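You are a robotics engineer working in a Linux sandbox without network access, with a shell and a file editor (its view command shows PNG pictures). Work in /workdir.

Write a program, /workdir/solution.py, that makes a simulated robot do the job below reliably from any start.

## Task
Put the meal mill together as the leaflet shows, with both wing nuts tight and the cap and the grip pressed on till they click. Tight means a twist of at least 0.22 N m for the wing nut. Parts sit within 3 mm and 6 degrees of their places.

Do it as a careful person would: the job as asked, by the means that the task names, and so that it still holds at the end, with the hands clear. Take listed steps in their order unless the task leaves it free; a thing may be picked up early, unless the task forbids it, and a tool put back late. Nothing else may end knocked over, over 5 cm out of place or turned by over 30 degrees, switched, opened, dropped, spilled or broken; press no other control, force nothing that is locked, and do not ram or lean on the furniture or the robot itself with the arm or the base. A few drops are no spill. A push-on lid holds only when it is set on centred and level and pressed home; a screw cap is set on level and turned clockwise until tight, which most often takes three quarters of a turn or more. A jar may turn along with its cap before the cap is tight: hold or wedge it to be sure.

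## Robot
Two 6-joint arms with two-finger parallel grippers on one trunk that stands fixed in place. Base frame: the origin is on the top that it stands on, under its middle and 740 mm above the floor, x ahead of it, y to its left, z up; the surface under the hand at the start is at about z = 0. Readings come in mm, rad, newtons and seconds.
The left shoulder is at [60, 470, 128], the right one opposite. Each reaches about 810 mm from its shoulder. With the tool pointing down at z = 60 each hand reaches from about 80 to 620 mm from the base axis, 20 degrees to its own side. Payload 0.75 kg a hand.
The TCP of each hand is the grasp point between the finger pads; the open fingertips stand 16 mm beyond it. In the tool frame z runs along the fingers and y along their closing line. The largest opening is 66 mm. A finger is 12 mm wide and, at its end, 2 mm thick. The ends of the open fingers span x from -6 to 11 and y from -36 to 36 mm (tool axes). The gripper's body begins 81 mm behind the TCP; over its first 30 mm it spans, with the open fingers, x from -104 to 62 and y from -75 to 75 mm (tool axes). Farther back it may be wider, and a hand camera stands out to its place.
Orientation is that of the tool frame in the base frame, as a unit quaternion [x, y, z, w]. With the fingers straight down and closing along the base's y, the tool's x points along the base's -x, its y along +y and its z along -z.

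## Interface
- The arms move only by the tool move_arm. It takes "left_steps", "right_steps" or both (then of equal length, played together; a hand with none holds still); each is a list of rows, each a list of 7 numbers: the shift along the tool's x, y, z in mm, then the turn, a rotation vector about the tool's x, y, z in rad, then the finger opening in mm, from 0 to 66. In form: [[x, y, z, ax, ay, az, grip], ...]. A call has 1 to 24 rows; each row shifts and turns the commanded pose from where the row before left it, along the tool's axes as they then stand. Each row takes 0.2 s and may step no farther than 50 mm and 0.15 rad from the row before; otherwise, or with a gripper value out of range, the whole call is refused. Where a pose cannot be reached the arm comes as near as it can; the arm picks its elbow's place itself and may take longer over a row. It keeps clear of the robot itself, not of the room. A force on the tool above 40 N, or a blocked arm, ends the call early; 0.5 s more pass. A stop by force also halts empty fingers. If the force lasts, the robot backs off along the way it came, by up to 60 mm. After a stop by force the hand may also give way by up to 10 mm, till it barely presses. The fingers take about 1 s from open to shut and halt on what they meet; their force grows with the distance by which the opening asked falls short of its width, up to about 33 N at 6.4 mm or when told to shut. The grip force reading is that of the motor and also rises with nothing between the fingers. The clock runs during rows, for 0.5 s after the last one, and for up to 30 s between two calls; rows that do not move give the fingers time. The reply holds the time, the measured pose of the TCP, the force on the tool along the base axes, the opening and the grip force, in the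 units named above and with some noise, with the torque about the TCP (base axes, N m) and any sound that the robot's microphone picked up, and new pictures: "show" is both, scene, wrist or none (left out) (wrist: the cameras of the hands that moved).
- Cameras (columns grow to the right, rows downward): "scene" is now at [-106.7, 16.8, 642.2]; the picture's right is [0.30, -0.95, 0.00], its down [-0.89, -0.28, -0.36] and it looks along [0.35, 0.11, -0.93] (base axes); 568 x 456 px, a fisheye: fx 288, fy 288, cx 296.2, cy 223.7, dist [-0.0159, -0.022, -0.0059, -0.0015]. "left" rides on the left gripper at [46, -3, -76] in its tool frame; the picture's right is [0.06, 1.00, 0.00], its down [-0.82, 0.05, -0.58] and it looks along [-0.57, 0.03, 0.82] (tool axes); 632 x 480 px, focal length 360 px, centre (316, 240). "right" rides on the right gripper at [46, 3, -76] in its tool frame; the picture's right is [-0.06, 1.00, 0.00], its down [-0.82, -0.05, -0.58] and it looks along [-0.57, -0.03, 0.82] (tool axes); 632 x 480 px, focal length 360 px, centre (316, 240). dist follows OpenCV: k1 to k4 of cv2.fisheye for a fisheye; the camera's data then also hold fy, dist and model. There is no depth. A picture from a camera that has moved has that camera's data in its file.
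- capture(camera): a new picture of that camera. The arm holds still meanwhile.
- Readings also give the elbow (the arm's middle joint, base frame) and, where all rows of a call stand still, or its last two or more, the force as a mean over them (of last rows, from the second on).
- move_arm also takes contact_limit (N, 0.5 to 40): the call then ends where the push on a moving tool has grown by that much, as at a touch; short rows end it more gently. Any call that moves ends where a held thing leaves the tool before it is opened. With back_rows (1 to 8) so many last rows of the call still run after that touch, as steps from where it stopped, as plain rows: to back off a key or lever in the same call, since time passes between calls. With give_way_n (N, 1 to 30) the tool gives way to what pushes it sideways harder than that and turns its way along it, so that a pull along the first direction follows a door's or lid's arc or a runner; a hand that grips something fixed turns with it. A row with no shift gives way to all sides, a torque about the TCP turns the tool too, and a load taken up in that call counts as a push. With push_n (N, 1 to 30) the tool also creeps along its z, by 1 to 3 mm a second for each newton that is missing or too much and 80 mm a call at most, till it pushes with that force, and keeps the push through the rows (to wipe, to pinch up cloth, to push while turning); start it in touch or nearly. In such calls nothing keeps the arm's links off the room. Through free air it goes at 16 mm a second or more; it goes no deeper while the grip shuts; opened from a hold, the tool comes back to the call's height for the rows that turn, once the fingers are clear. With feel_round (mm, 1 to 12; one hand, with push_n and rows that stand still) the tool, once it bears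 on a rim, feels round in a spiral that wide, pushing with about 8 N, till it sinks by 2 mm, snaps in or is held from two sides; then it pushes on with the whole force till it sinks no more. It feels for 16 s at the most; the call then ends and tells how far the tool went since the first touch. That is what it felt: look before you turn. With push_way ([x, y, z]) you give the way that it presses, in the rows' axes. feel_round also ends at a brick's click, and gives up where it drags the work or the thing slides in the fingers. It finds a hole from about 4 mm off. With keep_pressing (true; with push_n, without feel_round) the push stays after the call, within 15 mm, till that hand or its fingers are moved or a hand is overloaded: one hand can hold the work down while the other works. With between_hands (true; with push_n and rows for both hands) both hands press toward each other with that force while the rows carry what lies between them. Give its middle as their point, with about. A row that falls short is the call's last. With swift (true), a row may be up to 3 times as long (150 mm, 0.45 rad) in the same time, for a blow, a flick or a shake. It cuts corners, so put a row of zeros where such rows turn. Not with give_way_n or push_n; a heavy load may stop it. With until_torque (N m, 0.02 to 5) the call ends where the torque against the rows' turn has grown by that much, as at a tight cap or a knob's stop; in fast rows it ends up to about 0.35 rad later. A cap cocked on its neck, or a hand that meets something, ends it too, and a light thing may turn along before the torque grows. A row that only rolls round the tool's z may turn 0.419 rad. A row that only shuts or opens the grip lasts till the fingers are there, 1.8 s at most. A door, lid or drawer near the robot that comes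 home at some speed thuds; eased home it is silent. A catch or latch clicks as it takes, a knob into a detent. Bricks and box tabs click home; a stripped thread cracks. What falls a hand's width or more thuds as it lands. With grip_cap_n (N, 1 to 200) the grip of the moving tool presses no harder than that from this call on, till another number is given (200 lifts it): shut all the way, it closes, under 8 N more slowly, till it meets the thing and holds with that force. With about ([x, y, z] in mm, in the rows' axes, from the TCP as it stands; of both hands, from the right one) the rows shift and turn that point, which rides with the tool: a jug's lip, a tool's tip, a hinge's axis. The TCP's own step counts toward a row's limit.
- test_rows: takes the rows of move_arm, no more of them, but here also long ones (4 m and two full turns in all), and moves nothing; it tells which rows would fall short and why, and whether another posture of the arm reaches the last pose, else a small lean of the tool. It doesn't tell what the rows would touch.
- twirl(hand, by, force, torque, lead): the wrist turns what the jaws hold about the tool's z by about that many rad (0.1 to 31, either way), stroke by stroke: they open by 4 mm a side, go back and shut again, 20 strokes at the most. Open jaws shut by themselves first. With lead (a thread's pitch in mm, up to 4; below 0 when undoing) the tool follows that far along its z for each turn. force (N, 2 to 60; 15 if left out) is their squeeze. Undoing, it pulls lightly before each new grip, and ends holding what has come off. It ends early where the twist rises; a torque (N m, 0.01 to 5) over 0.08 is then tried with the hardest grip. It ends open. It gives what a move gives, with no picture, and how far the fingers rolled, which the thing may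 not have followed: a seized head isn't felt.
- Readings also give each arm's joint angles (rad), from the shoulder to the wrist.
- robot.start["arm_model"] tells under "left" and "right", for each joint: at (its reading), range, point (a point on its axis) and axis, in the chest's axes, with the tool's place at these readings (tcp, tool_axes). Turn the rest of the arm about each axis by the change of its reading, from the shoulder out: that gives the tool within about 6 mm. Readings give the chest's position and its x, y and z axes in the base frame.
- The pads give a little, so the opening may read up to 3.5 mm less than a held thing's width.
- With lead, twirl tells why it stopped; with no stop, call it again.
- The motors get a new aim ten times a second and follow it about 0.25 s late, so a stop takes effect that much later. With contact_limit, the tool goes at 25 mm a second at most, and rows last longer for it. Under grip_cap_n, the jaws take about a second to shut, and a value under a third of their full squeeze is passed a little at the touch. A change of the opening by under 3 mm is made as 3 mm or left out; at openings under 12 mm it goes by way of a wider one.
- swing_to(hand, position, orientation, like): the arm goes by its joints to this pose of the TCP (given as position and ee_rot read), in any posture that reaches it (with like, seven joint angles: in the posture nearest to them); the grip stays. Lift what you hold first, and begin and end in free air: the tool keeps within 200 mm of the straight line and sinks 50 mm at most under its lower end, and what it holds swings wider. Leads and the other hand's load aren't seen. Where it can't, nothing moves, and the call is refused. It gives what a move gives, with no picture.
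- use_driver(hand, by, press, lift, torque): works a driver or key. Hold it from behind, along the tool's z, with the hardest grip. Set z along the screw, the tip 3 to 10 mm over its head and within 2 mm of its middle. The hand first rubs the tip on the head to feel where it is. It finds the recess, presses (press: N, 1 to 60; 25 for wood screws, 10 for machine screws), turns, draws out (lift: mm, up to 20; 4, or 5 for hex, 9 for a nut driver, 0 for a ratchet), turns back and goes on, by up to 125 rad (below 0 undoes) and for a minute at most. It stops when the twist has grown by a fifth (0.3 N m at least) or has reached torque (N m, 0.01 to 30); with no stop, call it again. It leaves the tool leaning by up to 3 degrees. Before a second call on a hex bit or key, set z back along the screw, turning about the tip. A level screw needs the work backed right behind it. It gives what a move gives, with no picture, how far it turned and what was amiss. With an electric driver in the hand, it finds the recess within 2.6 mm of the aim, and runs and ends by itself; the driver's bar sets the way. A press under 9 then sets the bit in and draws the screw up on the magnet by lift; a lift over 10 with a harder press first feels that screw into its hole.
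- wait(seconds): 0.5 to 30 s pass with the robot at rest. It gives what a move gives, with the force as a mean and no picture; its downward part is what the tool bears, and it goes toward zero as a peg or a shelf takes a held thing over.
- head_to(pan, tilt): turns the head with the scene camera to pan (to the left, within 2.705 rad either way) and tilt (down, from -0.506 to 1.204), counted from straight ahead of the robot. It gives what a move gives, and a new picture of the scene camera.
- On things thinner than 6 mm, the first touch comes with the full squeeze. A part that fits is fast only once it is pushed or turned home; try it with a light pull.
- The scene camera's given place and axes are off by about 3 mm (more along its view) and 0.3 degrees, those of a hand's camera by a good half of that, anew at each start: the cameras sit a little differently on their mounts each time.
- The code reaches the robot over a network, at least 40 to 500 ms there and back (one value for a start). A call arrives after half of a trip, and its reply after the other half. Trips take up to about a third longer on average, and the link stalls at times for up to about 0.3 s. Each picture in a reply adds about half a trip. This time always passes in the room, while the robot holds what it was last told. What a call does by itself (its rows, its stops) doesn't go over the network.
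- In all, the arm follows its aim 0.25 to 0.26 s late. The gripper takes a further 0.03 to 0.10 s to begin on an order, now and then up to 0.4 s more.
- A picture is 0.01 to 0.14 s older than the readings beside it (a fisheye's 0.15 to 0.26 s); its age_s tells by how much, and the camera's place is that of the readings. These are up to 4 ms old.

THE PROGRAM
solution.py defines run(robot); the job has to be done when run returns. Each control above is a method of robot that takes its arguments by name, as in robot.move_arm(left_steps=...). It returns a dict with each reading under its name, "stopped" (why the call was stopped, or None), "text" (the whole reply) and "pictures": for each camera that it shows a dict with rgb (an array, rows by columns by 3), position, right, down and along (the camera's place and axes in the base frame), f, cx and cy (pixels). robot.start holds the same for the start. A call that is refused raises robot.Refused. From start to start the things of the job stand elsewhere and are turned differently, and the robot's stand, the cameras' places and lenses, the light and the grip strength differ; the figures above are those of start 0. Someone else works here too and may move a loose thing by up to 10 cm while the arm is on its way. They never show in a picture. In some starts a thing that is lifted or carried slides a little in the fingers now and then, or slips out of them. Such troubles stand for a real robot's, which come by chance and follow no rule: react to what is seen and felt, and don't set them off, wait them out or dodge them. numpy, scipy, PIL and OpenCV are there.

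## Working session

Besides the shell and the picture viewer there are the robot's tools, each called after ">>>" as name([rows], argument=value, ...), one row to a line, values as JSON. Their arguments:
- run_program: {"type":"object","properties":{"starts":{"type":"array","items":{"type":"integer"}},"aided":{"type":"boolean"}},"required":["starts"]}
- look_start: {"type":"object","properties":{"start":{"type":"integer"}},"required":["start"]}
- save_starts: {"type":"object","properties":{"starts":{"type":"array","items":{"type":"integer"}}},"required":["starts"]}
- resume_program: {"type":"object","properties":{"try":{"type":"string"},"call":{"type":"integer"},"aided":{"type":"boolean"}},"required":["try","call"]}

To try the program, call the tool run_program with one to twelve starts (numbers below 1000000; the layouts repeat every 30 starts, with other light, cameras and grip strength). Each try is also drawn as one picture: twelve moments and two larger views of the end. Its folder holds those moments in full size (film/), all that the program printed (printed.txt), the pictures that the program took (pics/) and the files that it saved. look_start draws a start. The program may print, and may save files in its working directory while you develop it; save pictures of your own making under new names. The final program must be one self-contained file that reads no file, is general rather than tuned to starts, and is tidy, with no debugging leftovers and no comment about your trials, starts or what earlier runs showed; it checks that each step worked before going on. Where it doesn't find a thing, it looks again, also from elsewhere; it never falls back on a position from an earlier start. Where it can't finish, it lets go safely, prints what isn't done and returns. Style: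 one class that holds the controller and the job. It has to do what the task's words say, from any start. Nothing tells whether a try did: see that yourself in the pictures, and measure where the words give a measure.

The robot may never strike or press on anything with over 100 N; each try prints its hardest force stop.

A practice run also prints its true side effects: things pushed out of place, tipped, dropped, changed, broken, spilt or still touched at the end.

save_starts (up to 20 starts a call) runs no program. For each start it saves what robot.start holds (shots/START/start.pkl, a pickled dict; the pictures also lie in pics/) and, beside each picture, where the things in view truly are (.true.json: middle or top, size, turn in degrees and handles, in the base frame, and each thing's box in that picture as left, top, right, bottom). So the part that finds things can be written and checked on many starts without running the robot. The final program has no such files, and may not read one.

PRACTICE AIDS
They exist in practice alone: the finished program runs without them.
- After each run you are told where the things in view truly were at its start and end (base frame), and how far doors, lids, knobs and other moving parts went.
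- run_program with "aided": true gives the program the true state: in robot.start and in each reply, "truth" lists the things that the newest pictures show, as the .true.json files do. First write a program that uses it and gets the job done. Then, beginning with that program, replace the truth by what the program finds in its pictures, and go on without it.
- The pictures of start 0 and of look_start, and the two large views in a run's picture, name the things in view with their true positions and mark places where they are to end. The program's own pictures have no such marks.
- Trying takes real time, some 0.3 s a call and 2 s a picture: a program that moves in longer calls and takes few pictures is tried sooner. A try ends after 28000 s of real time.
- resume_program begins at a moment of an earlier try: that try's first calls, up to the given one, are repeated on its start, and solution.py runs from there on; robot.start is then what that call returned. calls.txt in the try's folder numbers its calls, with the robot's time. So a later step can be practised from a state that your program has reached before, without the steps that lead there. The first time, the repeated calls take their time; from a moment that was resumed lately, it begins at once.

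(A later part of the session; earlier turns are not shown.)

```bash
cd /workdir; cat src/g_work.py
```

```text
    # ---------------------------------------------------------------------- handling

    def track(self, hand):
        """Finds, in a picture by the hand's own camera, how its load lies in the fingers. Returns the view."""
        arm, tool, view = self.arms[hand], self.pose_at(hand), self.look(hand)
        load, sigma, pinch = arm.load, (1.5, 0.5, 1.5, 0.02, 0.06, 0.03), tool @ PINCH
        load.pose = tool @ arm.held
        screens = [joined(self.seated_parts())]
        improve([view], load, sigma, pinch, hops_for(load.kind, (0, 2.5), (2, 2.5), (4, 0.1)), screens)
        if load.fit < 0.6:
            find_slid([view], load, pinch, sigma, screens)
        arm.held = inv(tool) @ load.pose
        return view

    def check_hold(self, hand):
        """Looks how far the load has shifted in the fingers and, if that is much, notes its new place."""
        arm = self.arms[hand]
        held, kind = arm.held, arm.load.kind
        self.track(hand)
        moved = norm(placed(arm.held, kind.cloud) - placed(held, kind.cloud), axis=1).mean()
        self.report('   hold moved %.1f' % moved, arm.load, self.pose_at(hand) @ held)
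        if moved < 2 + kind.radius / 50:
            arm.held, arm.load.pose = held, self.pose_at(hand) @ held

    def side_views(self, hand, target, count):
        """Pictures of the work by the other hand, from sides well apart and clear of this hand's later poses."""
        arm, views = self.arms[hand], []
        own = unit(target - (self.pose_at(hand) @ arm.lens)[:3, 3])
        keep_off = [self.arm_cloud(hand, q) for q in self.joints_for(hand, np.array(arm.later)) if joint_room(q) > -0.5]

        def cost_of(rays):
            alike = sum((unit(rays[:, :2]) @ unit(view.pose[:2, 2])) ** 2 for view in views)
            return (4 * alike + (unit(rays) @ own) ** 2 + norm(rays, axis=1) / 150 + abs(unit(rays)[:, 2])
                    + self.random.uniform(0, 0.15, len(rays)))

        for _ in range(count):
            if self.face(OTHER[hand], target, 22, (180, 220, 270, 330), (8, 18, 30, 42), cost_of, keep_off, 90):
                views.append(self.look(OTHER[hand]))
        return views

    def seated_parts(self, *without):
        return [thing for thing in self.things if thing.seated and not any(thing is other for other in without)]

    def turning_parts(self):
        """What can turn and lean on the mill: the shaft, or later the crank, and then what rides on it."""
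        names = ('crank', 'grip') if self.is_seated('crank') else ('shaft', 'cone burr', 'worm', 'setting ring')
        return [thing for name in names for thing in self.all_named(name) if thing.seated]

    def move_turning(self, pose):
        """Notes a new pose of the first turning part, for those on it too."""
        parts = self.turning_parts()
        change = pose @ inv(parts[0].pose)
        for part in parts:
            part.pose = change @ part.pose

    def right_turning(self):
        """Takes the shaft to stand in the middle of its bearing and of the bridge, and the crank to hang on it."""
        for first in self.turning_parts()[:1]:
            foot = self.mill.pose @ STAGES[1].seat
            x, y, z = placed(inv(foot), self.named('bridge').pose[:3, 3]) if self.is_seated('bridge') else (0, 0, 1)
            pose = foot @ nudge([0, 0, 0, -y / z, x / z, 0]) @ rz(heading_of(inv(foot) @ first.pose))
            self.move_turning(pose @ CRANK_STAGE.seat @ DROOP if first.name == 'crank' else pose)

    def fit_turning(self, views, group, screens):
        """Fits the turning parts, joined as a group, to the views. Returns the freedom that they have."""
        if self.is_seated('crank'):
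            pivot, sigma, kind = group.pose, (0.5, 0.5, 0.7, 0.03, 0.03, 0.1), KINDS['crank']
            hub = shift(*pivot[:3, 3])
            group.pose = max(hub @ rz(np.arange(-0.9, 0.91, 0.03)) @ inv(hub) @ pivot,
                             key=lambda pose: match(views, kind, pose, 5))
            pivot, hops = group.pose, hops_for(kind, (3, 0.04), (4, 0.03), (5, 0.025))
        else:
            lean = 0.004 if self.is_seated('bush') else 0.03
            headings = [np.arctan2(*view.pose[1::-1, 2]) for view in views[1:] or views]
            leans = (lean, lean if abs(np.sin(headings[0] - headings[-1])) > 0.4 else 0.0007)
            pivot, sigma = shift(*placed(group.pose, (0, 0, 15))) @ rz(headings[0]), (0.1, 0.1, 0.5, *leans, 0.1)
            hops = hops_for(KINDS['shaft'], *((3 + i, size * leans[i]) for size in (1.5, 0.7) for i in (0, 1)))
        freedom = loose(group, sigma, pivot)
        improve(views, group, sigma, pivot, hops, screens)
        return freedom

    def sight(self, hand, focus, thing=None, sides=2):
        """Fits the cameras, the turning parts and one more thing to pictures of the mill near a point.

        The thing is the hand's load, or else a part that is given. Returns the views.
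        """
        arm = self.arms[hand]
        arm.trim = np.eye(4)
        if thing is None:
            thing, sigma, views = arm.load, (2, 2, 2, 0.03, 0.03, 0.02), [self.track(hand)]
        else:
            sigma = (3, 3, 0.3, 0.003, 0.003, 0.02) if thing.name == 'pan' else (1, 1, 3, 0.02, 0.02, 0.1)
            views = [self.look(hand)]
        views += self.side_views(hand, focus, sides)
        self.right_turning()
        given, turning = views[0].pose, self.turning_parts()
        riding = any(thing is part for part in turning)
        groups = [joined(self.seated_parts(thing, *turning))]
        groups += [joined([part for part in turning if part is not thing])] if turning else []
        freedoms = [loose(view, (1, 1, 1, 0.004, 0.004, 0.004), shift(*focus)) for view in views]
        refine(views, groups[:1], freedoms, (6, 4, 3, 2), [*groups[1:], thing], focus)
        if turning:
            freedoms.append(self.fit_turning(views, groups[1], [groups[0], *[thing] * (not riding)]))
            self.move_turning(groups[1].pose)
        if thing is arm.load:
            thing.pose = views[0].pose @ inv(given) @ thing.pose
        freedoms.append(loose(thing, sigma, shift(*middle_of(thing))))
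        improve(views, thing, sigma, freedoms[-1].pivot, hops_for(thing.kind, (0, 2.5), (1, 2.5), (2, 2.5)), groups)
        tool = views[0].pose @ inv(arm.lens)
        if thing is arm.load and thing.fit < 0.5 and find_slid(views[::-1], thing, tool @ PINCH, sigma, groups):
            arm.held, freedoms[-1] = inv(tool) @ thing.pose, loose(thing, sigma, shift(*middle_of(thing)))
        freedoms = [loose(free.item, free.sigma, free.pivot, free.pivot @ free.rest) for free in freedoms]
        refine(views, [*groups, thing], freedoms, (9, 6, 4, 3, 2, 2), focus=focus)
        if turning:
            pose = thing.pose
            self.move_turning(groups[1].pose)
            thing.pose, turning[0].fit = pose, groups[1].fit
        tool = thing.pose @ inv(arm.held) if thing is arm.load else views[0].pose @ inv(arm.lens)
        arm.trim = inv(self.pose_at(hand)) @ tool
        return views

    def grasp(self, thing, hand, grip):
        """Closes the hand, which stands before a part, on it. Returns whether it holds it."""
        arm, goal = self.arms[hand], thing.pose @ grip.pose
        self.straight(hand, goal @ shift(z=-12), 7)
        self.straight(hand, goal, 4)
        if self.error_from(hand, goal, goal[:3, 2]) > 1.5:
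            self.settle(hand, goal, goal[:3, 2], tolerance=1.2, tries=2)
        if grip.dip:
            self.straight(hand, goal @ shift(z=grip.dip), 1.5, touching=True, onward=True)
        self.report('grasp', Record(pose=self.pose_at(hand)), goal)
        self.open_to(hand, 0)
        if abs(arm.opening + 1.5 - grip.width) > 3 + grip.width / 8:
            self.report('bad width %.1f' % arm.opening, thing, thing.pose)
            self.release(hand, grip)
            return False
        arm.held = inv(self.pose_at(hand)) @ thing.pose
        arm.held[1, 3] = inv(grip.pose)[1, 3]
        arm.load, arm.width = thing, arm.opening
        return True

    def pick(self, thing, move):
        """Takes a part up from where it rests. Returns whether the hand holds it."""
        hand, grip, arm = move.hand, move.grip, self.arms[move.hand]
        thing.pose = thing.pose @ move.turn
        self.park(OTHER[hand])
        poses = [thing.pose @ grip.pose @ shift(z=-back) for back in (0, 20, 32, grip.run_up)]
        openings = np.minimum(grip.width + np.array([32, 22, 14]), FULL_OPENING)
        gaps = [min(7, self.least_gap(hand, poses, self.fixtures([thing]), opening)) for opening in openings]
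        arm.order = next(opening for opening, room in zip(openings, gaps) if room > gaps[-1] - 0.3)
        if not self.travel(hand, self.joints_for(hand, poses[-1])):
            return False
        self.straight(hand, poses[2])
        view, before = self.look(hand), thing.pose
        locate([view], thing, [before], 4, (1.5, 1.5, 0.7, 0.004, 0.004, 0.03), level=False)
        self.report('pre-grasp', thing, before)
        if thing.score < 0.25:
            thing.pose = before
            self.straight(hand, poses[-1])
            return False
        move.origin = thing.pose
        if not self.grasp(thing, hand, grip):
            return False
        self.straight(hand, shift(z=35) @ self.pose_at(hand), 6)
        before = thing.pose
        self.track(hand)
        self.report('in hand', thing, before)
        slid = norm(middle_of(thing) - placed(before, thing.kind.middle))
        if thing.name != 'shaft' and thing.fit < 0.48 + 0.12 * (slid > 7) - 0.07 * self.doubts[thing.name]:
            self.doubts[thing.name] += 1
            self.lower(move, move.origin)
            return False
        return True

    def release(self, hand, grip):
        """Lets go and backs away."""
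        self.arms[hand].load = None
        self.open_to(hand, grip.width + 9)
        self.straight(hand, self.pose_at(hand) @ shift(z=15 - grip.run_up))

    def lower(self, move, place):
        """Lowers the load, which is over a resting pose, till it touches down, and lets go of it."""
        hand, arm = move.hand, self.arms[move.hand]
        thing, goal, usual = arm.load, place @ inv(arm.held), place @ move.grip.pose
        if thing.fit < 0.5 or not self.least_gap(hand, [shift(z=2) @ goal], self.fixtures([thing]), arm.width):
            lowest = [placed(pose, thing.kind.mesh.corners)[:, 2].min() for pose in (place, usual @ arm.held)]
            goal = shift(z=np.clip(lowest[0] - lowest[1], 0, 15)) @ usual
        self.straight(hand, shift(z=10) @ goal, 7)
        self.straight(hand, shift(z=-0.5) @ goal, 3, touching=True)
        self.report('set down', thing, place)
        self.release(hand, move.grip)
        thing.pose = place

    def set_down(self, move, place):
        """Carries the load to a resting pose and leaves it there. Returns whether it got there."""
        if not self.travel(move.hand, self.joints_for(move.hand, shift(z=40) @ place @ move.grip.pose)):
            return False
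        self.track(move.hand)
        self.lower(move, place)
        return True

    def put_away(self, move):
        """Sets the load down at a free spot, or else where it came from."""
        hand, thing, grip = move.hand, self.arms[move.hand].load, move.grip
        turns, points = rz(np.arange(thing.kind.order) * 2 * pi / thing.kind.order), self.fixtures([thing])
        places = np.concatenate([[move.origin], *(place @ turns for place in self.free_places(thing))])
        costs = self.first_costs(hand, (places @ grip.pose)[None], [grip], (0, 0, 40))[0] + (places[:, 2, 2] < 0.9)
        chosen = (places[i] for i in np.argsort(costs)[:200] if i and costs[i] < np.inf
                  and self.table_cost(hand, thing.kind, places[i], grip, points) < 1
                  and self.allowed(hand, self.joints_for(hand, places[i] @ grip.pose), False))
        if not any(self.set_down(move, place) for place in (*islice(chosen, 3), move.origin)):
            raise RuntimeError(f'there is no way to put the {thing.name} down')

    # ----------------------------------------------------------------------- fitting

    def before_seat(self, step, move, distance):
        """The pose of a part on its way, so far before its seat."""
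        pose = self.seat_of(step) @ shift(*(-distance * step.seat[:3, :3].T @ step.way)) @ move.goal
        if step.name == 'bridge' and distance > 40:
            pose = shift(*(placed(self.named('shaft').pose, (0, 0, 196)) - self.mill.pose[:3, 3])[:2]) @ pose
        return pose

    def tool_for(self, step, move, distance):
        return self.before_seat(step, move, distance) @ inv(self.arms[move.hand].held)

    def ahead(self, step, move):
        """How far the load has still to go."""
        return (self.seat_of(step) - self.arms[move.hand].load.pose)[:3, 3] @ self.way_of(step)

    def advance(self, step, move, distance, stride):
        """Moves the load on along its way, a stride at a time, till it falls short. Returns whether it got there."""
        ahead = self.ahead(step, move)
        for target in np.linspace(ahead, distance, int(abs(ahead - distance) / stride) + 2)[1:]:
            self.straight(move.hand, self.tool_for(step, move, target), 2.5, touching=True, onward=True)
            if self.ahead(step, move) - target > 4.5:
                return False
        return True

    def wiggle(self, step, move):
        """Presses the load lightly on what stops it, while it circles and turns a little."""
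        hand, share = move.hand, np.linspace(0, 1, 24)
        sway = 1.4 * np.sin(pi * share) * [np.cos(6 * pi * share), np.sin(6 * pi * share)]
        poses = (self.before_seat(step, move, self.ahead(step, move) - 3.5) @ shift(*sway)
                 @ rz(step.slew * np.sin(2 * pi * share)) @ inv(self.arms[hand].held))
        path = self.joints_for(hand, poses)
        if joint_room(path).min() > -JOINT_SPARE:
            self.follow(hand, path, touching=True, onward=True)

    def astray(self, step, move):
        """How far the load's nose is beside its way."""
        offset = (self.arms[move.hand].load.pose - self.before_seat(step, move, self.ahead(step, move)))[:3]
        return norm(np.cross(offset @ np.append(step.nose, 1), self.way_of(step)))

    def has_room(self, step, move):
        """Whether the hand can get to the seat with the load as it lies in the fingers."""
        hand, arm = move.hand, self.arms[move.hand]
        tools = [self.tool_for(step, move, distance) for distance in (step.entry, step.gates[0], move.drop)]
        path, points = self.joints_for(hand, np.array(tools)), self.fixtures([arm.load])
        return (joint_room(path).min() > -JOINT_SPARE
                and all(self.clearance(hand, q, points, arm.width, enough=2, laden=False) > -2 for q in path))

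    def aim_at(self, step, move, gate):
        """Lines the load up, by sight, just before a gate. Returns whether that worked."""
        hand, way, arm = move.hand, self.way_of(step), self.arms[move.hand]
< truncated lines 266-386 >
...touching=True)
        self.straight(hand, entry)
        return False

    # --------------------------------------------------------------------- fastening

    def stand_over(self, thing, base, spot, opening, tip=0.0):
        """Brings the fingertips, as upright as can be, over a part on the mill and to a spot in the frame of base.

        The point of the fingertips that is meant lies at x = tip. Returns the hand that stands there, or None.
        """
        point = placed(base.pose, spot)
        for lean, hand in product(range(0, 41, 2), sorted(SIDE, key=lambda hand: norm(SHOULDER[hand] - point))):
            axes = pointing(np.arctan2(*(point - SHOULDER[hand])[1::-1]), radians(lean)) @ shift(-tip, 0, -16)
            poses = shift(*point) @ shift(z=np.array([0, 32])) @ axes
            if joint_room(self.joints_for(hand, poses)).min() > 0.04:
                break
        else:
            return None
        self.park(OTHER[hand])
        self.arms[hand].order = FULL_OPENING
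        if not self.travel(hand, self.joints_for(hand, poses[1])):
            return None
        self.arms[hand].later = [pose @ rz(roll) for pose in poses for roll in np.linspace(-2.8, 2.8, 9)]
        self.sight(hand, point, thing)
        self.open_to(hand, opening)
        goal = shift(*placed(base.pose, spot)) @ axes
        miss = self.settle(hand, goal, tolerance=0.8)
        self.report('over lean %d miss %.1f' % (lean, miss), Record(pose=self.pose_at(hand)), goal)
        if miss > 2.5:
            self.stand_back(hand)
            return None
        return hand

    def stand_back(self, hand):
        self.straight(hand, shift(z=32) @ self.pose_at(hand))
        self.open_to(hand, FULL_OPENING)

    def rolled(self, hand):
        """The angle of the last joint, clockwise from above."""
        return SIDE[hand] * self.arms[hand].joints[5]

    def roll(self, hand, angle, pace=0.14, ease=0.0, **options):
        """Turns the last joint to an angle. Returns whether it got there.

        The other joints are meanwhile taken back towards their stance, by the share ease.
        """
        arm = self.arms[hand]
        first = backward(hand, arm.aim)
        change = np.append(ease * (arm.stance - arm.joints)[:5].clip(-0.02, 0.02), SIDE[hand] * angle - first[5])
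        path = np.linspace(first, first + change, int(abs(change).max() / pace) + 2)[1:]
        return self.send(hand, forward(hand, path), **options)

    def twist(self, hand):
        """The torque with which the work resists a clockwise turn."""
        return -np.dot(self.reply[hand + '_moment'], forward(hand, self.arms[hand].joints)[:3, 2])

    def find_wings(self, hand, nut):
        """Finds how a nut under the hand is turned. Returns the roll at which the fingers fit between its wings."""
        seen = Record(**vars(nut))
        locate([self.look(hand)], seen, nut.pose @ rz(np.arange(0, pi, 0.15)), 3, (1, 1, 1.5, 0.01, 0.01, 0.1),
               level=False)
        self.report('wings', seen, nut.pose)
        if seen.fit > 0.35:
            self.note_turn(nut, pi / 2 - (heading_of(inv(nut.pose) @ seen.pose) + pi / 2) % pi)
        x, y = (inv(self.pose_at(hand)) @ nut.pose)[:2, 1]
        return (self.rolled(hand) + np.arctan2(y, x) + ROLL_RANGE) % pi - ROLL_RANGE

    def note_turn(self, nut, turn):
        """Notes that a nut has gone on down its thread by this angle."""
        nut.pose, nut.turned = nut.pose @ rz(-turn), nut.turned + turn
        nut.pose[2, 3] = max(BRIDGE_TOP, nut.pose[2, 3] - THREAD_PITCH * turn / (2 * pi))

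    def stroke(self, hand, last):
        """Rolls the hand on to an angle, in small steps where the twist rises. Returns the twists felt in those."""
        twists = []
        for _ in range(3):
            if self.roll(hand, last, 0.07, until_torque=0.16):
                break
            for angle in np.arange(self.rolled(hand), last + 0.1, 0.025)[:24]:
                self.roll(hand, angle)
                twists.append(self.twist(hand))
                if is_tight(twists):
                    return twists
        return twists

    def screw(self, nut, most):
        """Runs a wing nut down its post, with the fingers as a fork between its wings.

        Returns whether it is tight, or has been turned by the angle most.
        """
        side = np.sign(placed(inv(self.mill.pose), nut.pose[:3, 3])[1])
        hand = self.stand_over(nut, self.mill, (0, side * POST, BRIDGE_TOP + 6.5), 50)
        if not hand:
            return False
        arm, twists = self.arms[hand], []
        arm.stance = arm.goal
        for _ in range(20):
            first = self.find_wings(hand, nut)
            self.roll(hand, first, ease=0.7)
            self.open_to(hand, 22)
            if arm.opening < 25:
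                twists += self.stroke(hand, min(ROLL_RANGE - 0.1, first + FORK_PLAY + most - nut.turned + 0.2))
                self.note_turn(nut, max(0.0, self.rolled(hand) - first - FORK_PLAY))
                self.report('stroke %.2f..%.2f twist %.2f %s turns %.2f' % (first, self.rolled(hand), self.twist(hand), np.round(twists, 2), nut.turned / 2 / pi), Record(pose=self.pose_at(hand)), self.pose_at(hand, np.append(arm.stance[:5], arm.joints[5])))
                self.roll(hand, self.rolled(hand) - 0.3)
            self.open_to(hand, 50)
            self.peek(hand, nut)
            if is_tight(twists) or nut.turned > most:
                break
        self.stand_back(hand)
        views = self.sight(hand, middle_of(nut), nut, 1)
        locate(views, nut, nut.pose @ rz(np.arange(0, pi, 0.15)), 4, (0.5, 0.5, 3, 0.02, 0.02, 0.1), level=False)
        self.report('nut %.1f over its bottom' % (nut.pose[2, 3] - BRIDGE_TOP), nut, nut.pose)
        return (is_tight(twists) or nut.turned > most) and nut.pose[2, 3] < BRIDGE_TOP + 3.5

    def fasten(self, nut):
        """Screws a wing nut on. The first stays a little loose till the second is tight, to keep the bridge level."""
        nut.turned = 0.0
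        others = [other for other in self.all_named(nut.name) if other.seated and other is not nut]
        if not others:
            self.screw(nut, SNUG_TURN)
        elif not all(any(self.screw(each, np.inf) for _ in range(3)) for each in (nut, *others)):
            raise RuntimeError('a wing nut does not get tight')

    def push_home(self, hand, point, way, travel):
        """Pushes along way with a point of the hand, harder step by step, till there is a click.

        The joints are aimed off by as much as they give under each force, so that the push is a
        straight one. It ends where the hand has gone farther than travel.
        """
        arm, start = self.arms[hand], self.pose_at(hand)
        force = felt = depth = 0.0
        while not self.clicked and force < 60 and depth < travel:
            force += 3.0 if felt < 35 else 12.0
            joints = self.joints_for(hand, shift(*(depth * way)) @ start)
            give = bending(hand, joints + arm.offsets, point + depth * way, force * way)
            if np.isnan(give).any():
                break
            moved = self.send(hand, [forward(hand, joints + arm.lag + give + JOINT_FRICTION * (give / 0.01).clip(-1, 1))])
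            felt, depth = -np.dot(self.reply[hand + '_wrist_force'], way), (self.pose_at(hand) - start)[:3, 3] @ way
            self.report('push %.0f %s' % (force, np.round(self.reply[hand + '_wrist_force'])), Record(pose=self.pose_at(hand)), start)
            if not moved or norm(np.cross((self.pose_at(hand) - start)[:3, 3], way)) > 7:
                break
        arm.way = np.zeros(6)
        self.follow(hand, [arm.joints] * 2, touching=True)

    def press(self, step, thing):
        """Pushes on the top of a part with the closed fingers. Returns whether it has clicked."""
        top = thing.kind.mesh.corners[:, 2].max()
        hand = self.stand_over(thing, thing, (0, 0, top + 3), 0, 7.5)
        if hand:
            way = self.way_of(step)
            self.straight(hand, shift(*(4 * way)) @ self.pose_at(hand), 2, touching=True, onward=True)
            self.push_home(hand, placed(thing.pose, (0, 0, top)), way, step.click + 6)
            self.stand_back(hand)
            self.seat_error(step, Record(hand=hand, goal=np.eye(4)), thing, 1)
            self.peek(hand, thing)
        return self.clicked

    def square_crank(self):
        """Turns the crank by its grip till it lies along the bridge, as in the leaflet."""
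        grip, axis = self.named('grip'), self.mill.pose
        for _ in range(3):
            hand = abs(placed(inv(axis), middle_of(grip))[0]) > 2.5 and self.stand_over(grip, grip, (0, 0, 40), 48, 3.6)
            if not hand:
                break
            x, y, _ = placed(inv(axis), middle_of(grip))
            turns = axis @ rz(np.linspace(0, np.arctan2(-x, -y), int(abs(x) / 2) + 2)) @ inv(axis)
            path = self.joints_for(hand, turns @ self.pose_at(hand))
            if joint_room(path).min() > -JOINT_SPARE:
                self.open_to(hand, 0)
                self.follow(hand, path, touching=True, onward=True)
                self.open_to(hand, 48)
                self.move_turning(turns[-1] @ self.named('crank').pose)
            self.stand_back(hand)
            self.sight(hand, middle_of(grip), grip, 1)
            self.report('squared from %.1f to %.1f' % (x, placed(inv(axis), middle_of(grip))[0]), grip, grip.pose)

    def check_pan(self):
        """Looks whether the pan, which lies loose in the mill, is still home, and pushes it back if not."""
        step, pan = STAGES[0], self.named('pan')
        seat, points = self.seat_of(step), self.fixtures([pan])
        ways = sorted(((self.seat_cost(hand, step, seat, grip, points)[0] + grip.cost, hand, grip) for hand in SIDE
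                       for grip in pan.kind.grips if grip.pose[1, 3] < -25), key=lambda way: way[0])
        for _, hand, grip in [way for way in ways if way[0] < np.inf][:3]:
            arm, move = self.arms[hand], Record(hand=hand, grip=grip, goal=np.eye(4))
            arm.order, arm.later = grip.width + 14, [seat @ grip.pose]
            self.park(OTHER[hand])
            if self.travel(hand, self.joints_for(hand, pan.pose @ grip.pose @ shift(z=15 - grip.run_up))):
                pan.seated = False
                error = self.seat_error(step, move, pan, 1)
                pan.seated = True
                if error < 2 or pan.fit < 0.45:
                    break
                if self.grasp(pan, hand, grip):
                    with suppress(InterruptedError):
                        self.advance(step, move, -step.beyond, 5)
                    self.release(hand, grip)
        pan.pose, self.jolted = seat, False

    # ----------------------------------------------------------------------- the job

    def fetch(self, step):
        """A loose part for a stage, just seen from near."""
        side, searches = np.sign(step.seat[1, 3]), 0
        for _ in range(12):
            spare = [thing for thing in self.all_named(step.name) if not thing.seated]
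            if not spare:
                self.search(step.name, searches % 2 == 1)
                searches += 1
                continue
            thing = max(spare, key=lambda thing: side * thing.pose[1, 3])
            if self.inspect(thing):
                return thing
        raise RuntimeError(f'the {step.name} is not to be found')

    def handle(self, thing, step=None, depth=0):
        """Makes one move with a part, or with one that is in its way.

        Returns whether the part has come to its seat or, without a stage, to a free spot.
        """
        move = self.plan(thing, step)
        if move is None:
            blocker = self.blocker(thing, step) if depth < 2 else None
            if blocker is not None and self.inspect(blocker):
                self.handle(blocker, None, depth + 1)
            return False
        arm = self.arms[move.hand]
        arm.move = move
        try:
            if self.pick(thing, move):
                if self.insert(step, move) if move.final else self.set_down(move, move.goal):
                    return move.final or not step
                if arm.load is not None:
                    self.put_away(move)
            self.failures.append((move.hand, id(move.grip)))
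        except InterruptedError as slip:
            print(slip)
            self.stand_back(move.hand)
            self.recover(thing)
        return False

    def make_room(self):
        """Moves the parts that are in the way to free spots."""
        for _ in range(10):
            misplaced = self.misplaced()
            if not misplaced:
                break
            thing = misplaced[self.random.integers(len(misplaced))]
            if self.inspect(thing):
                self.handle(thing)
            elif thing.name in self.missing():
                self.search(thing.name, False)

    def fit_part(self, step):
        """Does one stage of the leaflet, or raises a RuntimeError."""
        self.clicked = False
        for _ in range(16):
            if self.jolted and self.is_seated('pan'):
                self.check_pan()
            thing = self.fetch(step)
            if self.handle(thing, step):
                break
        else:
            raise RuntimeError(f'the {step.name} does not go into its place')
        if step.name == 'wing nut':
            self.fasten(thing)
        if step.click and not (self.clicked or any(self.press(step, thing) for _ in range(3))):
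            raise RuntimeError(f'the {step.name} does not click')

    def prepare(self):
        """Calibrates the arms and finds all things."""
        if not self.find_mill():
            raise RuntimeError('the mill is not in sight')
        for hand in SIDE:
            self.park(hand)
        self.find_clutter()
        self.find(self.survey(self.calibrate()), ['block', 'board', *self.missing()])
        if self.missing():
            self.search(None, True)

    def clear_hands(self):
        """Puts down what a hand still holds, and takes both arms away from the mill."""
        for hand, arm in self.arms.items():
            with suppress(RuntimeError, InterruptedError, self.robot.Refused):
                if arm.load is not None:
                    self.put_away(arm.move)
                self.park(hand)

    def run(self):
        """Does the job, or as much of it as can be done in order."""
        to_do = list(STAGES)
        try:
            self.prepare()
            self.make_room()
            while to_do:
                self.fit_part(to_do[0])
                del to_do[0]
            self.square_crank()
            print('The meal mill is put together.')
        except (RuntimeError, ValueError, self.robot.Refused) as trouble:
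            print(f'Stopped: {trouble}. Not done:', ', '.join(step.name for step in to_do) or 'setting the crank straight')
        if self.mill:
            self.clear_hands()


def run(robot):
    Assembler(robot).run()
```

```bash
cd /workdir; sed -n 260,392p src/g_work.py
```

```text
        return (joint_room(path).min() > -JOINT_SPARE
                and all(self.clearance(hand, q, points, arm.width, enough=2, laden=False) > -2 for q in path))

    def aim_at(self, step, move, gate):
        """Lines the load up, by sight, just before a gate. Returns whether that worked."""
        hand, way, arm = move.hand, self.way_of(step), self.arms[move.hand]
        for attempt in range(4):
            self.sight(hand, placed(self.before_seat(step, move, gate), step.nose))
            self.report('sighted', arm.load, self.before_seat(step, move, gate + 4))
            if gate != step.gates[0]:
                self.lead_shaft()
            if not self.has_room(step, move):
                return False
            fit = min(arm.load.fit, self.named('crank').fit if step.base == 'crank' else 1)
            error = self.error_from(hand, self.tool_for(step, move, self.ahead(step, move)))
            sure = error < 3 + attempt / 2 and fit > 0.5 - 0.08 * attempt
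            miss = self.settle(hand, self.tool_for(step, move, gate + (4 if sure else 7)), way, 4.0)
            self.report('settled %.2f' % miss, arm.load, self.before_seat(step, move, gate + 4))
            if sure:
                return True
        return False

    def lead_shaft(self):
        """Takes it that the part which is threaded on the loose shaft leads it upright."""
        if not self.is_seated('bush'):
            self.right_turning()

    def pass_gate(self, step, move, gate):
        """Leads the load through a gate, and from the last one on to its seat. Returns whether it got there."""
        hand, load, last = move.hand, self.arms[move.hand].load, gate == step.gates[-1]
        past = move.drop + step.click if last else gate - 9
        for attempt in range(4):
            if gate != step.gates[0] and not attempt:
                self.advance(step, move, gate + 3, 14)
            elif not self.aim_at(step, move, gate):
                break
            for wiggles in range(2):
                if wiggles:
                    self.wiggle(step, move)
                if self.advance(step, move, max(gate - 9, past), 5) and past < gate - 9:
                    self.advance(step, move, past - step.beyond, 10)
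                self.check_hold(hand)
                short = self.ahead(step, move) - past
                self.report('gate %d/%d short %.1f' % (gate, wiggles, short), load, self.before_seat(step, move, gate))
                if short < -5.5 or self.astray(step, move) > 6 or load.fit < 0.25:
                    break
                if short < (4 if past < gate - 9 else 3):
                    self.lead_shaft()
                    return True
            back = max(8, gate + 6 - self.ahead(step, move))
            self.straight(hand, shift(*(-back * self.way_of(step))) @ self.pose_at(hand), 3, touching=True)
        return False

    def seat_error(self, step, move, thing, sides):
        """Finds a part that was let go on the mill. Returns how far it stands off its seat."""
        sigma, screens = (1, 1, 3, 0.02, 0.02, 0.1), self.seated_parts()
        thing.pose = self.before_seat(step, move, 0) @ step.rest
        views = self.sight(move.hand, middle_of(thing), thing, sides)
        best = thing.fit + 0.08, thing.fit, thing.pose
        for distance in range(0, int(step.gates[0]) + 8, 6) if thing.fit < 0.62 else ():
            thing.pose = self.before_seat(step, move, distance) @ step.rest
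            if thing.kind.order in (2, 4) and thing.name != 'bridge':
                best_turn(views, thing)
            refine(views, [thing], [loose(thing, sigma)], (9, 5, 3, 2), screens)
            best = max(best, (thing.fit, thing.fit, thing.pose), key=lambda trial: trial[0])
        _, thing.fit, thing.pose = best
        home = self.before_seat(step, move, 0) @ step.rest
        self.report('let go', thing, home)
        return max((home - thing.pose)[:3, 3] @ self.way_of(step), 25 * norm(np.cross(home[:3, 2], thing.pose[:3, 2])))

    def recover(self, thing):
        """Looks on the table for a part that was lost. Returns whether it is found."""
        self.forget(thing)
        for everywhere in (False, True, False, True):
            self.search(thing.name, everywhere)
            for other in self.all_named(thing.name):
                if not (other.seated or other.sure):
                    self.inspect(other)
            if thing.name not in self.missing():
                return True
        return False

    def insert(self, step, move):
        """Brings the load to its seat and lets go of it there. Returns whether it sits there."""
        hand, arm = move.hand, self.arms[move.hand]
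        thing, first = arm.load, step.gates[0]
        entry = shift(z=30 * step.way[0]) @ self.tool_for(step, move, step.entry)
        if not (self.has_room(step, move) and self.travel(hand, self.joints_for(hand, entry))):
            return False
        self.straight(hand, self.tool_for(step, move, step.entry))
        arm.later = [self.tool_for(step, move, distance) @ shift(z=-back)
                     for distance, back in ((step.entry, 0), (first, 0), (0, 0), (0, move.grip.run_up - 15))]
        if step.entry > first + 40:
            self.sight(hand, middle_of(thing), sides=1)
            self.report('entry', thing, self.before_seat(step, move, step.entry))
        self.straight(hand, self.tool_for(step, move, first + 11), 5)
        for _ in range(3):
            gates = [gate for gate in step.gates if gate < self.ahead(step, move) + 3] or step.gates[-1:]
            try:
                if not (all(self.pass_gate(step, move, gate) for gate in gates) or step.click and self.clicked):
                    break
                if step.click:
                    self.push_home(hand, middle_of(thing), self.way_of(step), step.click + 6)
            except InterruptedError as slip:
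                print(slip)
            self.release(hand, move.grip)
            for sides in (1, 2):
                error = self.seat_error(step, move, thing, sides)
                if thing.fit > 0.55:
                    break
            home = error < max(2.2, move.drop - 1) + step.click
            if step.click and self.clicked:
                thing.fit, home = 1.0, True
            if thing.fit < 0.45 and self.recover(thing):
                return False
            if thing.fit < 0.45:
                if thing.fit < 0.25 or not home:
                    raise RuntimeError(f'the {thing.name} is lost')
                thing.pose = self.before_seat(step, move, 0) @ step.rest
                self.things.append(thing)
            if home:
                thing.seated = True
                return True
            self.open_to(hand, move.grip.width + 12)
            if not self.grasp(thing, hand, move.grip):
                return False
        self.straight(hand, self.tool_for(step, move, step.entry), 5, touching=True)
        self.straight(hand, entry)
        return False

    # --------------------------------------------------------------------- fastening

    def stand_over(self, thing, base, spot, opening, tip=0.0):
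```

```bash
cd /workdir; cat src/d_job.py
```

```text
# --------------------------------------------------------------------------- the job

DOWN = np.array([0.0, 0.0, -1.0])
ROOM_HIGH = np.array([395.0, 740.0, 2000.0])
WORK_AREA = np.array(list(product(range(-320, 321, 40), range(-500, 501, 40), [10])), float)
SHELVES = {'mill': (74, 84, 8.0), 'block': (35, 55, 26.0), 'board': (50, 50, 12.0), 'rest': (28, 51, 12.0)}
SLACK = 1.0
BRIDGE_TOP = 194.7
THREAD_PITCH = 1.25
SNUG_TURN = 5.75 * 2 * pi
FORK_PLAY = 0.73
ROLL_RANGE = 2.8
DROOP = shift(12) @ ry(radians(6.5)) @ shift(-12)


def stage(name, base, seat, gates, entry=None, way=DOWN, drop=2.0, order=None, nose=(0, 0, 0), click=0.0, slew=0.0,
          beyond=0.0, rest=np.eye(4)):
    """One part's place in the frame of its base, and the way in.

    Gates are the distances before the seat at which its nose has to find a close fit, and
    entry is where it is still clear of everything. Where it sticks, it is turned to and fro
    by slew. It may be let go drop mm before the seat, or is led against a stop by aiming
    beyond it, or has to be pressed for its last click mm. Once let go, it moves by rest.
    """
    return Record(name=name, base=base, seat=seat, gates=gates, entry=entry or gates[0] + 24, way=np.array(way),
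                  drop=drop, order=order or KINDS[name].order, nose=nose, click=click, slew=slew, beyond=beyond,
                  rest=rest)


STAGES = [
    stage('pan', 'mill', shift(-18.5, 0, 8.5) @ rz(-pi / 2), (89,), 104, (1.0, 0, 0), 0, nose=(0, 45, 34), beyond=6),
    stage('shaft', 'mill', shift(z=52), (22,), 57, nose=(0, 0, 38)),
    stage('cone burr', 'shaft', shift(z=28), (168, 138, 68), drop=20, slew=0.2),
    stage('worm', 'shaft', shift(z=62), (134, 104, 34), drop=12, slew=0.2),
    stage('ring burr', 'mill', shift(z=80) @ rz(pi / 2), (15,), 195, drop=6, slew=0.06),
    stage('hopper', 'mill', shift(z=99), (50, 10), 176, nose=(0, 0, 66), slew=0.02),
    stage('spacer', 'mill', shift(0, POST, 164.7), (43.5,)),
    stage('spacer', 'mill', shift(0, -POST, 164.7), (43.5,)),
    stage('bridge', 'mill', shift(z=184.7), (63.5, 23.5), slew=0.02),
    stage('bush', 'shaft', shift(z=132.7), (63.5, 33.5, 10)),
    stage('wing nut', 'mill', shift(0, POST, 202.5), (5.5,), 30, drop=0.5, order=ROUND),
    stage('wing nut', 'mill', shift(0, -POST, 202.5), (5.5,), 30, drop=0.5, order=ROUND),
    stage('setting ring', 'shaft', shift(z=154.7), (41.5, 11.5)),
    stage('crank', 'shaft', shift(z=168.7), (27.5, 14.5), order=4, slew=0.14, rest=DROOP),
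    stage('grip', 'crank', shift(CRANK_ARM, 0, 14), (31,), drop=0, click=5),
    stage('cap', 'shaft', shift(z=184), (12,), drop=0, click=4),
]
CRANK_STAGE = STAGES[-3]


def is_tight(twists):
    """Whether the twists read in small steps, in N m, show a tight nut. Some 0.1 N m of each is the wrist's friction."""
    return max(twists, default=0) > 0.5 or sum(twist > 0.38 for twist in twists) > 16


class Assembler:
    """Controls both arms and does the job."""

    def __init__(self, robot):
        self.robot = robot
        self.random = np.random.default_rng(0)
        self.things = []
        self.sightings = []
        self.misses = []
        self.failures = []
        self.doubts = Counter()
        self.clicked = False
        self.jolted = False
        self.table_colour = {}
        self.mill = None
        self.floor = 215.0
        self.arms = {}
        for hand in SIDE:
            read = reading_pose(robot.start, hand)
            lens = inv(read) @ camera_pose(robot.start['pictures'][hand])
            self.arms[hand] = Record(
                given_lens=lens, lens=lens, base=np.eye(4), offsets=np.zeros(6), mount=np.eye(4), trim=np.eye(4),
                aim=read, known=False, joints=backward(hand, read), goal=None, stance=None, later=[],
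                way=np.zeros(6), lag=np.zeros(6), borne=np.zeros(6), view=None, move=None,
                order=FULL_OPENING, opening=robot.start[hand + '_opening'], load=None, held=None, width=0.0,
                rest=backward(hand, shift(250, -450 * SIDE[hand], 330) @ pointing(0.3 * SIDE[hand], 0)))

    # ------------------------------------------------------------------------ moving

    def pose_at(self, hand, joints=None):
        """The true pose of the tool at these joint readings, or at the present ones."""
        arm = self.arms[hand]
        joints = arm.joints if joints is None else joints
        return arm.base @ forward(hand, joints + arm.offsets) @ arm.mount @ arm.trim

    def joints_for(self, hand, pose):
        arm = self.arms[hand]
        return backward(hand, inv(arm.base) @ pose @ inv(arm.mount @ arm.trim)) - arm.offsets

    def listen(self, reply):
        heard = reply.get('heard') or ''
        self.clicked |= 'click' in heard or 'snap' in heard
        self.jolted |= 'thud' in heard
        return reply

    def note(self, reply):
        """Takes in the readings of a reply."""
        self.reply = self.listen(reply)
        for hand, arm in self.arms.items():
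            joints = backward(hand, reading_pose(reply, hand))
            arm.joints = np.where(np.isnan(joints), arm.joints, joints)
            arm.opening = reply[hand + '_opening']
            if arm.load is not None:
                arm.load.pose = self.pose_at(hand) @ arm.held

    def send(self, hand, aims, **options):
        """Commands a row for each aim. Returns whether all of them were carried out."""
        arm, poses = self.arms[hand], [self.arms[hand].aim]
        for aim in aims:
            step = step_of(inv(poses[-1]) @ aim)
            poses += list(between(poses[-1], aim, int(max(norm(step[:3]) / 49, norm(step[3:]) / 0.148)) + 1))
        for first in range(0, len(poses) - 1, 24):
            batch = np.array(poses[first:first + 25])
            rows = [[*step, float(arm.order)] for step in step_of(inv(batch[:-1]) @ batch[1:]).tolist()]
            reply = self.robot.move_arm(**{hand + '_steps': rows}, **options)
            self.note(reply)
            short = reply['stopped'] or 'as far as the arm can' in reply['text']
            arm.aim, arm.known = batch[-1], arm.known and not short
            if reply['stopped']:
                # From a stop till its next swing, the robot makes up for the arm's sag by itself.
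                arm.aim, arm.borne = reading_pose(reply, hand), arm.borne + arm.lag
                arm.lag, arm.way = np.zeros((2, 6))
            if arm.load is not None and ('left the tool' in reply['text'] or arm.opening < arm.width / 2 - 2):
                name, arm.load = arm.load.name, None
                raise InterruptedError(f'the {name} has slipped out of the {hand} hand')
            if short:
                return False
        return True

    def regain(self, hand):
        """Makes the arm's commanded pose a known one, by a swing to where it stands."""
        arm = self.arms[hand]
        lag = np.clip(arm.lag + arm.borne, -0.015, 0.015)
        joints = np.clip(arm.joints + lag, JOINT_LOW - JOINT_SPARE, JOINT_HIGH + JOINT_SPARE)
        aim = forward(hand, joints)
        with suppress(self.robot.Refused):
            self.note(self.robot.swing_to(hand=hand, position=aim[:3, 3].tolist(), like=np.insert(joints, 2, 0).tolist(),
                                          orientation=Rotation.from_matrix(aim[:3, :3]).as_quat().tolist()))
            arm.aim, arm.known, arm.lag = aim, True, lag
            arm.borne, arm.way = np.zeros((2, 6))

    def follow(self, hand, path, touching=False, onward=False, **options):
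        """Leads the joints along a path, allowing for their sag and for their friction.

        An onward path begins where the last one was to end, so a push is kept up.
        """
        arm, aims = self.arms[hand], []
        last, run = arm.goal if onward else arm.joints, np.zeros(6)
        for joints in path:
            change, last = joints - last, joints
            arm.way = np.clip(arm.way + change / 0.002, -1, 1)
            run = np.where(run * change < 0, 0, run) + change
            aims.append(joints + arm.lag + JOINT_FRICTION * arm.way)
        aims = np.clip(aims, JOINT_LOW - JOINT_SPARE - 0.02, JOINT_HIGH + JOINT_SPARE)
        done = self.send(hand, forward(hand, aims), **options)
        arm.goal = last if done else arm.joints
        if done and not touching:
            arm.lag = np.clip(arm.lag + 0.8 * (abs(run) > 0.005) * (last - arm.joints), -0.04, 0.04)
        return done

    def straight(self, hand, pose, pace=10.0, **options):
        """Moves the tool along a straight line, by about pace mm a row."""
        start = self.pose_at(hand, self.arms[hand].goal if options.get('onward') else None)
        step = step_of(inv(start) @ pose)
        count = int(max(norm(step[:3]), 200 * norm(step[3:])) / pace) + 1
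        path = self.joints_for(hand, between(start, pose, count))
        path = path[np.cumsum(joint_room(path) < -JOINT_SPARE) == 0]
        return len(path) > 0 and self.follow(hand, path, **options) and len(path) == count

    def error_from(self, hand, pose, way=DOWN):
        """How far the tool is from a pose; an error along way counts half."""
        error = step_of(inv(pose) @ self.pose_at(hand))
        offset = pose[:3, :3] @ error[:3]
        return max(norm(np.cross(offset, way)), abs(offset @ way) / 2, norm(error[3:]) * 45)

    def settle(self, hand, pose, way=DOWN, back=7.0, tolerance=0.6, tries=5):
        """Brings the tool exactly to a pose, with all joints arriving as if it went on along way."""
        goal = self.joints_for(hand, pose)
        before = self.joints_for(hand, shift(*(-back * way)) @ pose)
        if min(joint_room(goal), joint_room(before)) < -JOINT_SPARE:
            return np.inf
        before -= 0.007 * np.where(goal > before, 1, -1)
        arm, error = self.arms[hand], np.inf
        for _ in range(tries):
            lead, lag, last = int(norm((before - arm.joints) * JOINT_LEVER) / 15) + 2, arm.lag, error
            self.follow(hand, [*np.linspace(arm.joints, before, lead)[1:], before, *np.linspace(before, goal, 6)[1:]])
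            error = self.error_from(hand, pose, way)
            if error > max(2.5, 0.8 * last):
                arm.lag = lag
                break
            if error < tolerance:
                break
        return error

    def open_to(self, hand, opening, **options):
        arm = self.arms[hand]
        arm.order = float(np.clip(opening, 0, FULL_OPENING))
        self.send(hand, [arm.aim] * 2, **options)

    def fixtures(self, without=()):
        """Points on all that stands still."""
        clouds = [placed(t.pose, t.kind.cloud) for t in self.things if not any(t is w for w in without)]
        return np.concatenate([*clouds, FEET_CLOUD]).astype(np.float32)

    def arm_rods(self, hand, joints):
        elbow, wrist, _ = (frame[:3, 3] for frame in links(hand, joints + self.arms[hand].offsets))
        return rod(elbow, wrist, 36), rod(SHOULDER[hand], elbow, 45)

    def arm_cloud(self, hand, joints):
        rods = [loft.reshape(-1, 3) for loft in self.arm_rods(hand, joints)]
        return np.concatenate([placed(self.pose_at(hand, joints), HAND_CLOUD), *rods]).astype(np.float32)

    def arm_mesh(self, hand):
        arm, tool = self.arms[hand], self.pose_at(hand)
        return solid(*(placed(tool, loft) for loft in (*fingers(arm.opening, 1.5), *HAND_BODY)),
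                     *(loft[[0, -1]] for loft in self.arm_rods(hand, arm.joints)))

    def obstacles(self, hand):
        """Points on all that this hand could hit."""
        other = OTHER[hand]
        return np.r_[self.fixtures([self.arms[hand].load]), self.arm_cloud(other, self.arms[other].joints)]

    def clearance(self, hand, joints, points, opening=None, floor=0.0, enough=40.0, laden=True):
        """The least gap between the arm, at these joints, and the points, the table or the walls."""
        arm = self.arms[hand]
        opening = arm.order if opening is None else opening
        elbow, wrist, tool = links(hand, joints + arm.offsets)
        elbow, wrist, tool = elbow[:3, 3], wrist[:3, 3], arm.base @ tool @ arm.mount
        corners = HAND_CORNERS + np.outer(HAND_CORNERS[:, 2] > -60, (0, opening / 2, 0)) * np.sign(HAND_CORNERS)
        corners = placed(tool, corners)
        laden = laden and arm.load is not None
        if laden:
            load = box_corners(arm.load.kind.mesh.corners)
            corners = np.r_[corners, placed(tool @ arm.held, load)]
        reach = np.r_[corners, [wrist, elbow]] - self.mill.pose[:3, 3]
        gaps = [enough, corners[:, 2].min() - max(floor, self.floor), (ROOM_HIGH - reach).min()]
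        near = within(points, corners.min(0) - enough, corners.max(0) + enough)
        if laden:
            inside = placed(inv(tool @ arm.held), near)
            gaps.append(np.maximum(load.min(0) - inside, inside - load.max(0)).max(1).min(initial=enough))
        near = ((near - tool[:3, 3]) @ tool[:3, :3]).astype(np.float32)
        gaps.append(gap(within(near, (-107 - enough, -999, -999), (68 + enough, 999, enough - 64)), BODY_PLANES) - 2)
        near[:, 1] = abs(near[:, 1]) - opening / 2
        gaps.append(gap(within(near, np.array([-27, 0, -75]) - enough, np.array([27, 24, 16]) + enough), FINGER_PLANES))
        for start, end, radius in ((wrist, elbow, 40), (elbow, 0.6 * elbow + 0.4 * SHOULDER[hand], 44)):
            near = within(points, np.minimum(start, end) - radius - enough, np.maximum(start, end) + radius + enough)
            near = near - start
            share = np.clip(near @ (end - start) / norm(end - start) ** 2, 0, 1)
            gaps.append(norm(near - share[:, None] * (end - start), axis=1).min(initial=99) - radius)
        return min(gaps)

    def allowed(self, hand, joints, ask=True):
        """Whether the robot lets the hand come this near to the foot of its own arm."""
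        pose = forward(hand, joints + (0, -0.01, 0.02, 0, 0, 0))
        if norm((placed(pose, HAND_CLOUD) - SHOULDER[hand])[:, :2], axis=1).min() > 135:
            return True
        row = [*step_of(inv(self.arms[hand].aim) @ pose).tolist(), 40.0]
        return ask and 'body' not in self.robot.test_rows(**{hand + '_steps': [row]})['text']

    def route(self, hand, goal, margin):
        """Joint positions by which the arm gets to goal without touching anything, if there are any."""
        arm, points = self.arms[hand], self.obstacles(hand)
        ends = np.array([arm.joints, goal])
        end_gaps = np.array([self.clearance(hand, q, points, enough=margin + 3) for q in ends])
        end_spots = forward(hand, ends)[:, :3, 3]

        def free(joints):
            away = norm(end_spots - forward(hand, joints)[:3, 3], axis=1)
            need = min(margin, (end_gaps - 3 + 0.12 * away).min())
            return self.clearance(hand, joints, points, enough=margin) >= need

        nodes = [arm.rest]
        for end in ends:
            pose = self.pose_at(hand, end)
            nodes += [self.joints_for(hand, shift(z=rise) @ pose @ shift(z=-back))
                      for rise, back in ((25, 0), (60, 0), (130, 0), (0, 40), (40, 70))]
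            nodes += [end - (0, lift, bend, 0, 0, 0)
                      for lift, bend in ((0.15, 0), (0.35, 0), (0.7, 0), (0.6, -0.4), (0.2, 0.5))]
        for extra in (0, 25, 60, 120):
            mixes = self.random.uniform(size=(extra, 6))
            nodes += list(ends[0] * mixes + ends[1] * (1 - mixes) - (0, 0.4, 0, 0, 0, 0)
                          + self.random.normal(size=(extra, 6)) * 0.35)
            nodes = [q for q in nodes if joint_room(q) > 0 and free(q)]
            graph = np.array([*ends, *nodes])
            lengths = norm((graph[:, None] - graph) * JOINT_LEVER, axis=2) + 30
            tested = set()
            while True:
                total, before = dijkstra(lengths, indices=1, return_predecessors=True)
                if np.isinf(total[0]):
                    break
                chain = [0]
                while chain[-1] != 1:
                    chain.append(before[chain[-1]])
                for a, b in zip(chain, chain[1:]):
                    if (a, b) not in tested:
                        tested.add((a, b))
                        steps = np.linspace(graph[a], graph[b], int(lengths[a, b] / 20) + 2)[1:-1]
                        if not all(free(q) for q in self.random.permutation(steps)):
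                            lengths[a, b] = lengths[b, a] = 0
                            break
                else:
                    return list(graph[chain])
        return []

    def travel(self, hand, goal, margin=25.0):
        """Takes the arm through free air to the joint position goal."""
        if joint_room(goal) < -JOINT_SPARE:
            return False
        if not self.arms[hand].known:
            self.regain(hand)
        route = self.route(hand, goal, margin) or self.route(hand, goal, margin / 2.5)
        path = []
        for first, last in zip(route, route[1:]):
            count = int(norm((last - first) * JOINT_LEVER) / 32) + 3
            path += [first + (last - first) * (1 - np.cos(pi * (i + 1) / count)) / 2 for i in range(count)]
        self.arms[hand].trim = np.eye(4)
        return bool(path) and self.follow(hand, path)

    def park(self, hand):
        arm = self.arms[hand]
        if abs(arm.joints - arm.rest).max() > 0.1:
            self.travel(hand, arm.rest)
```

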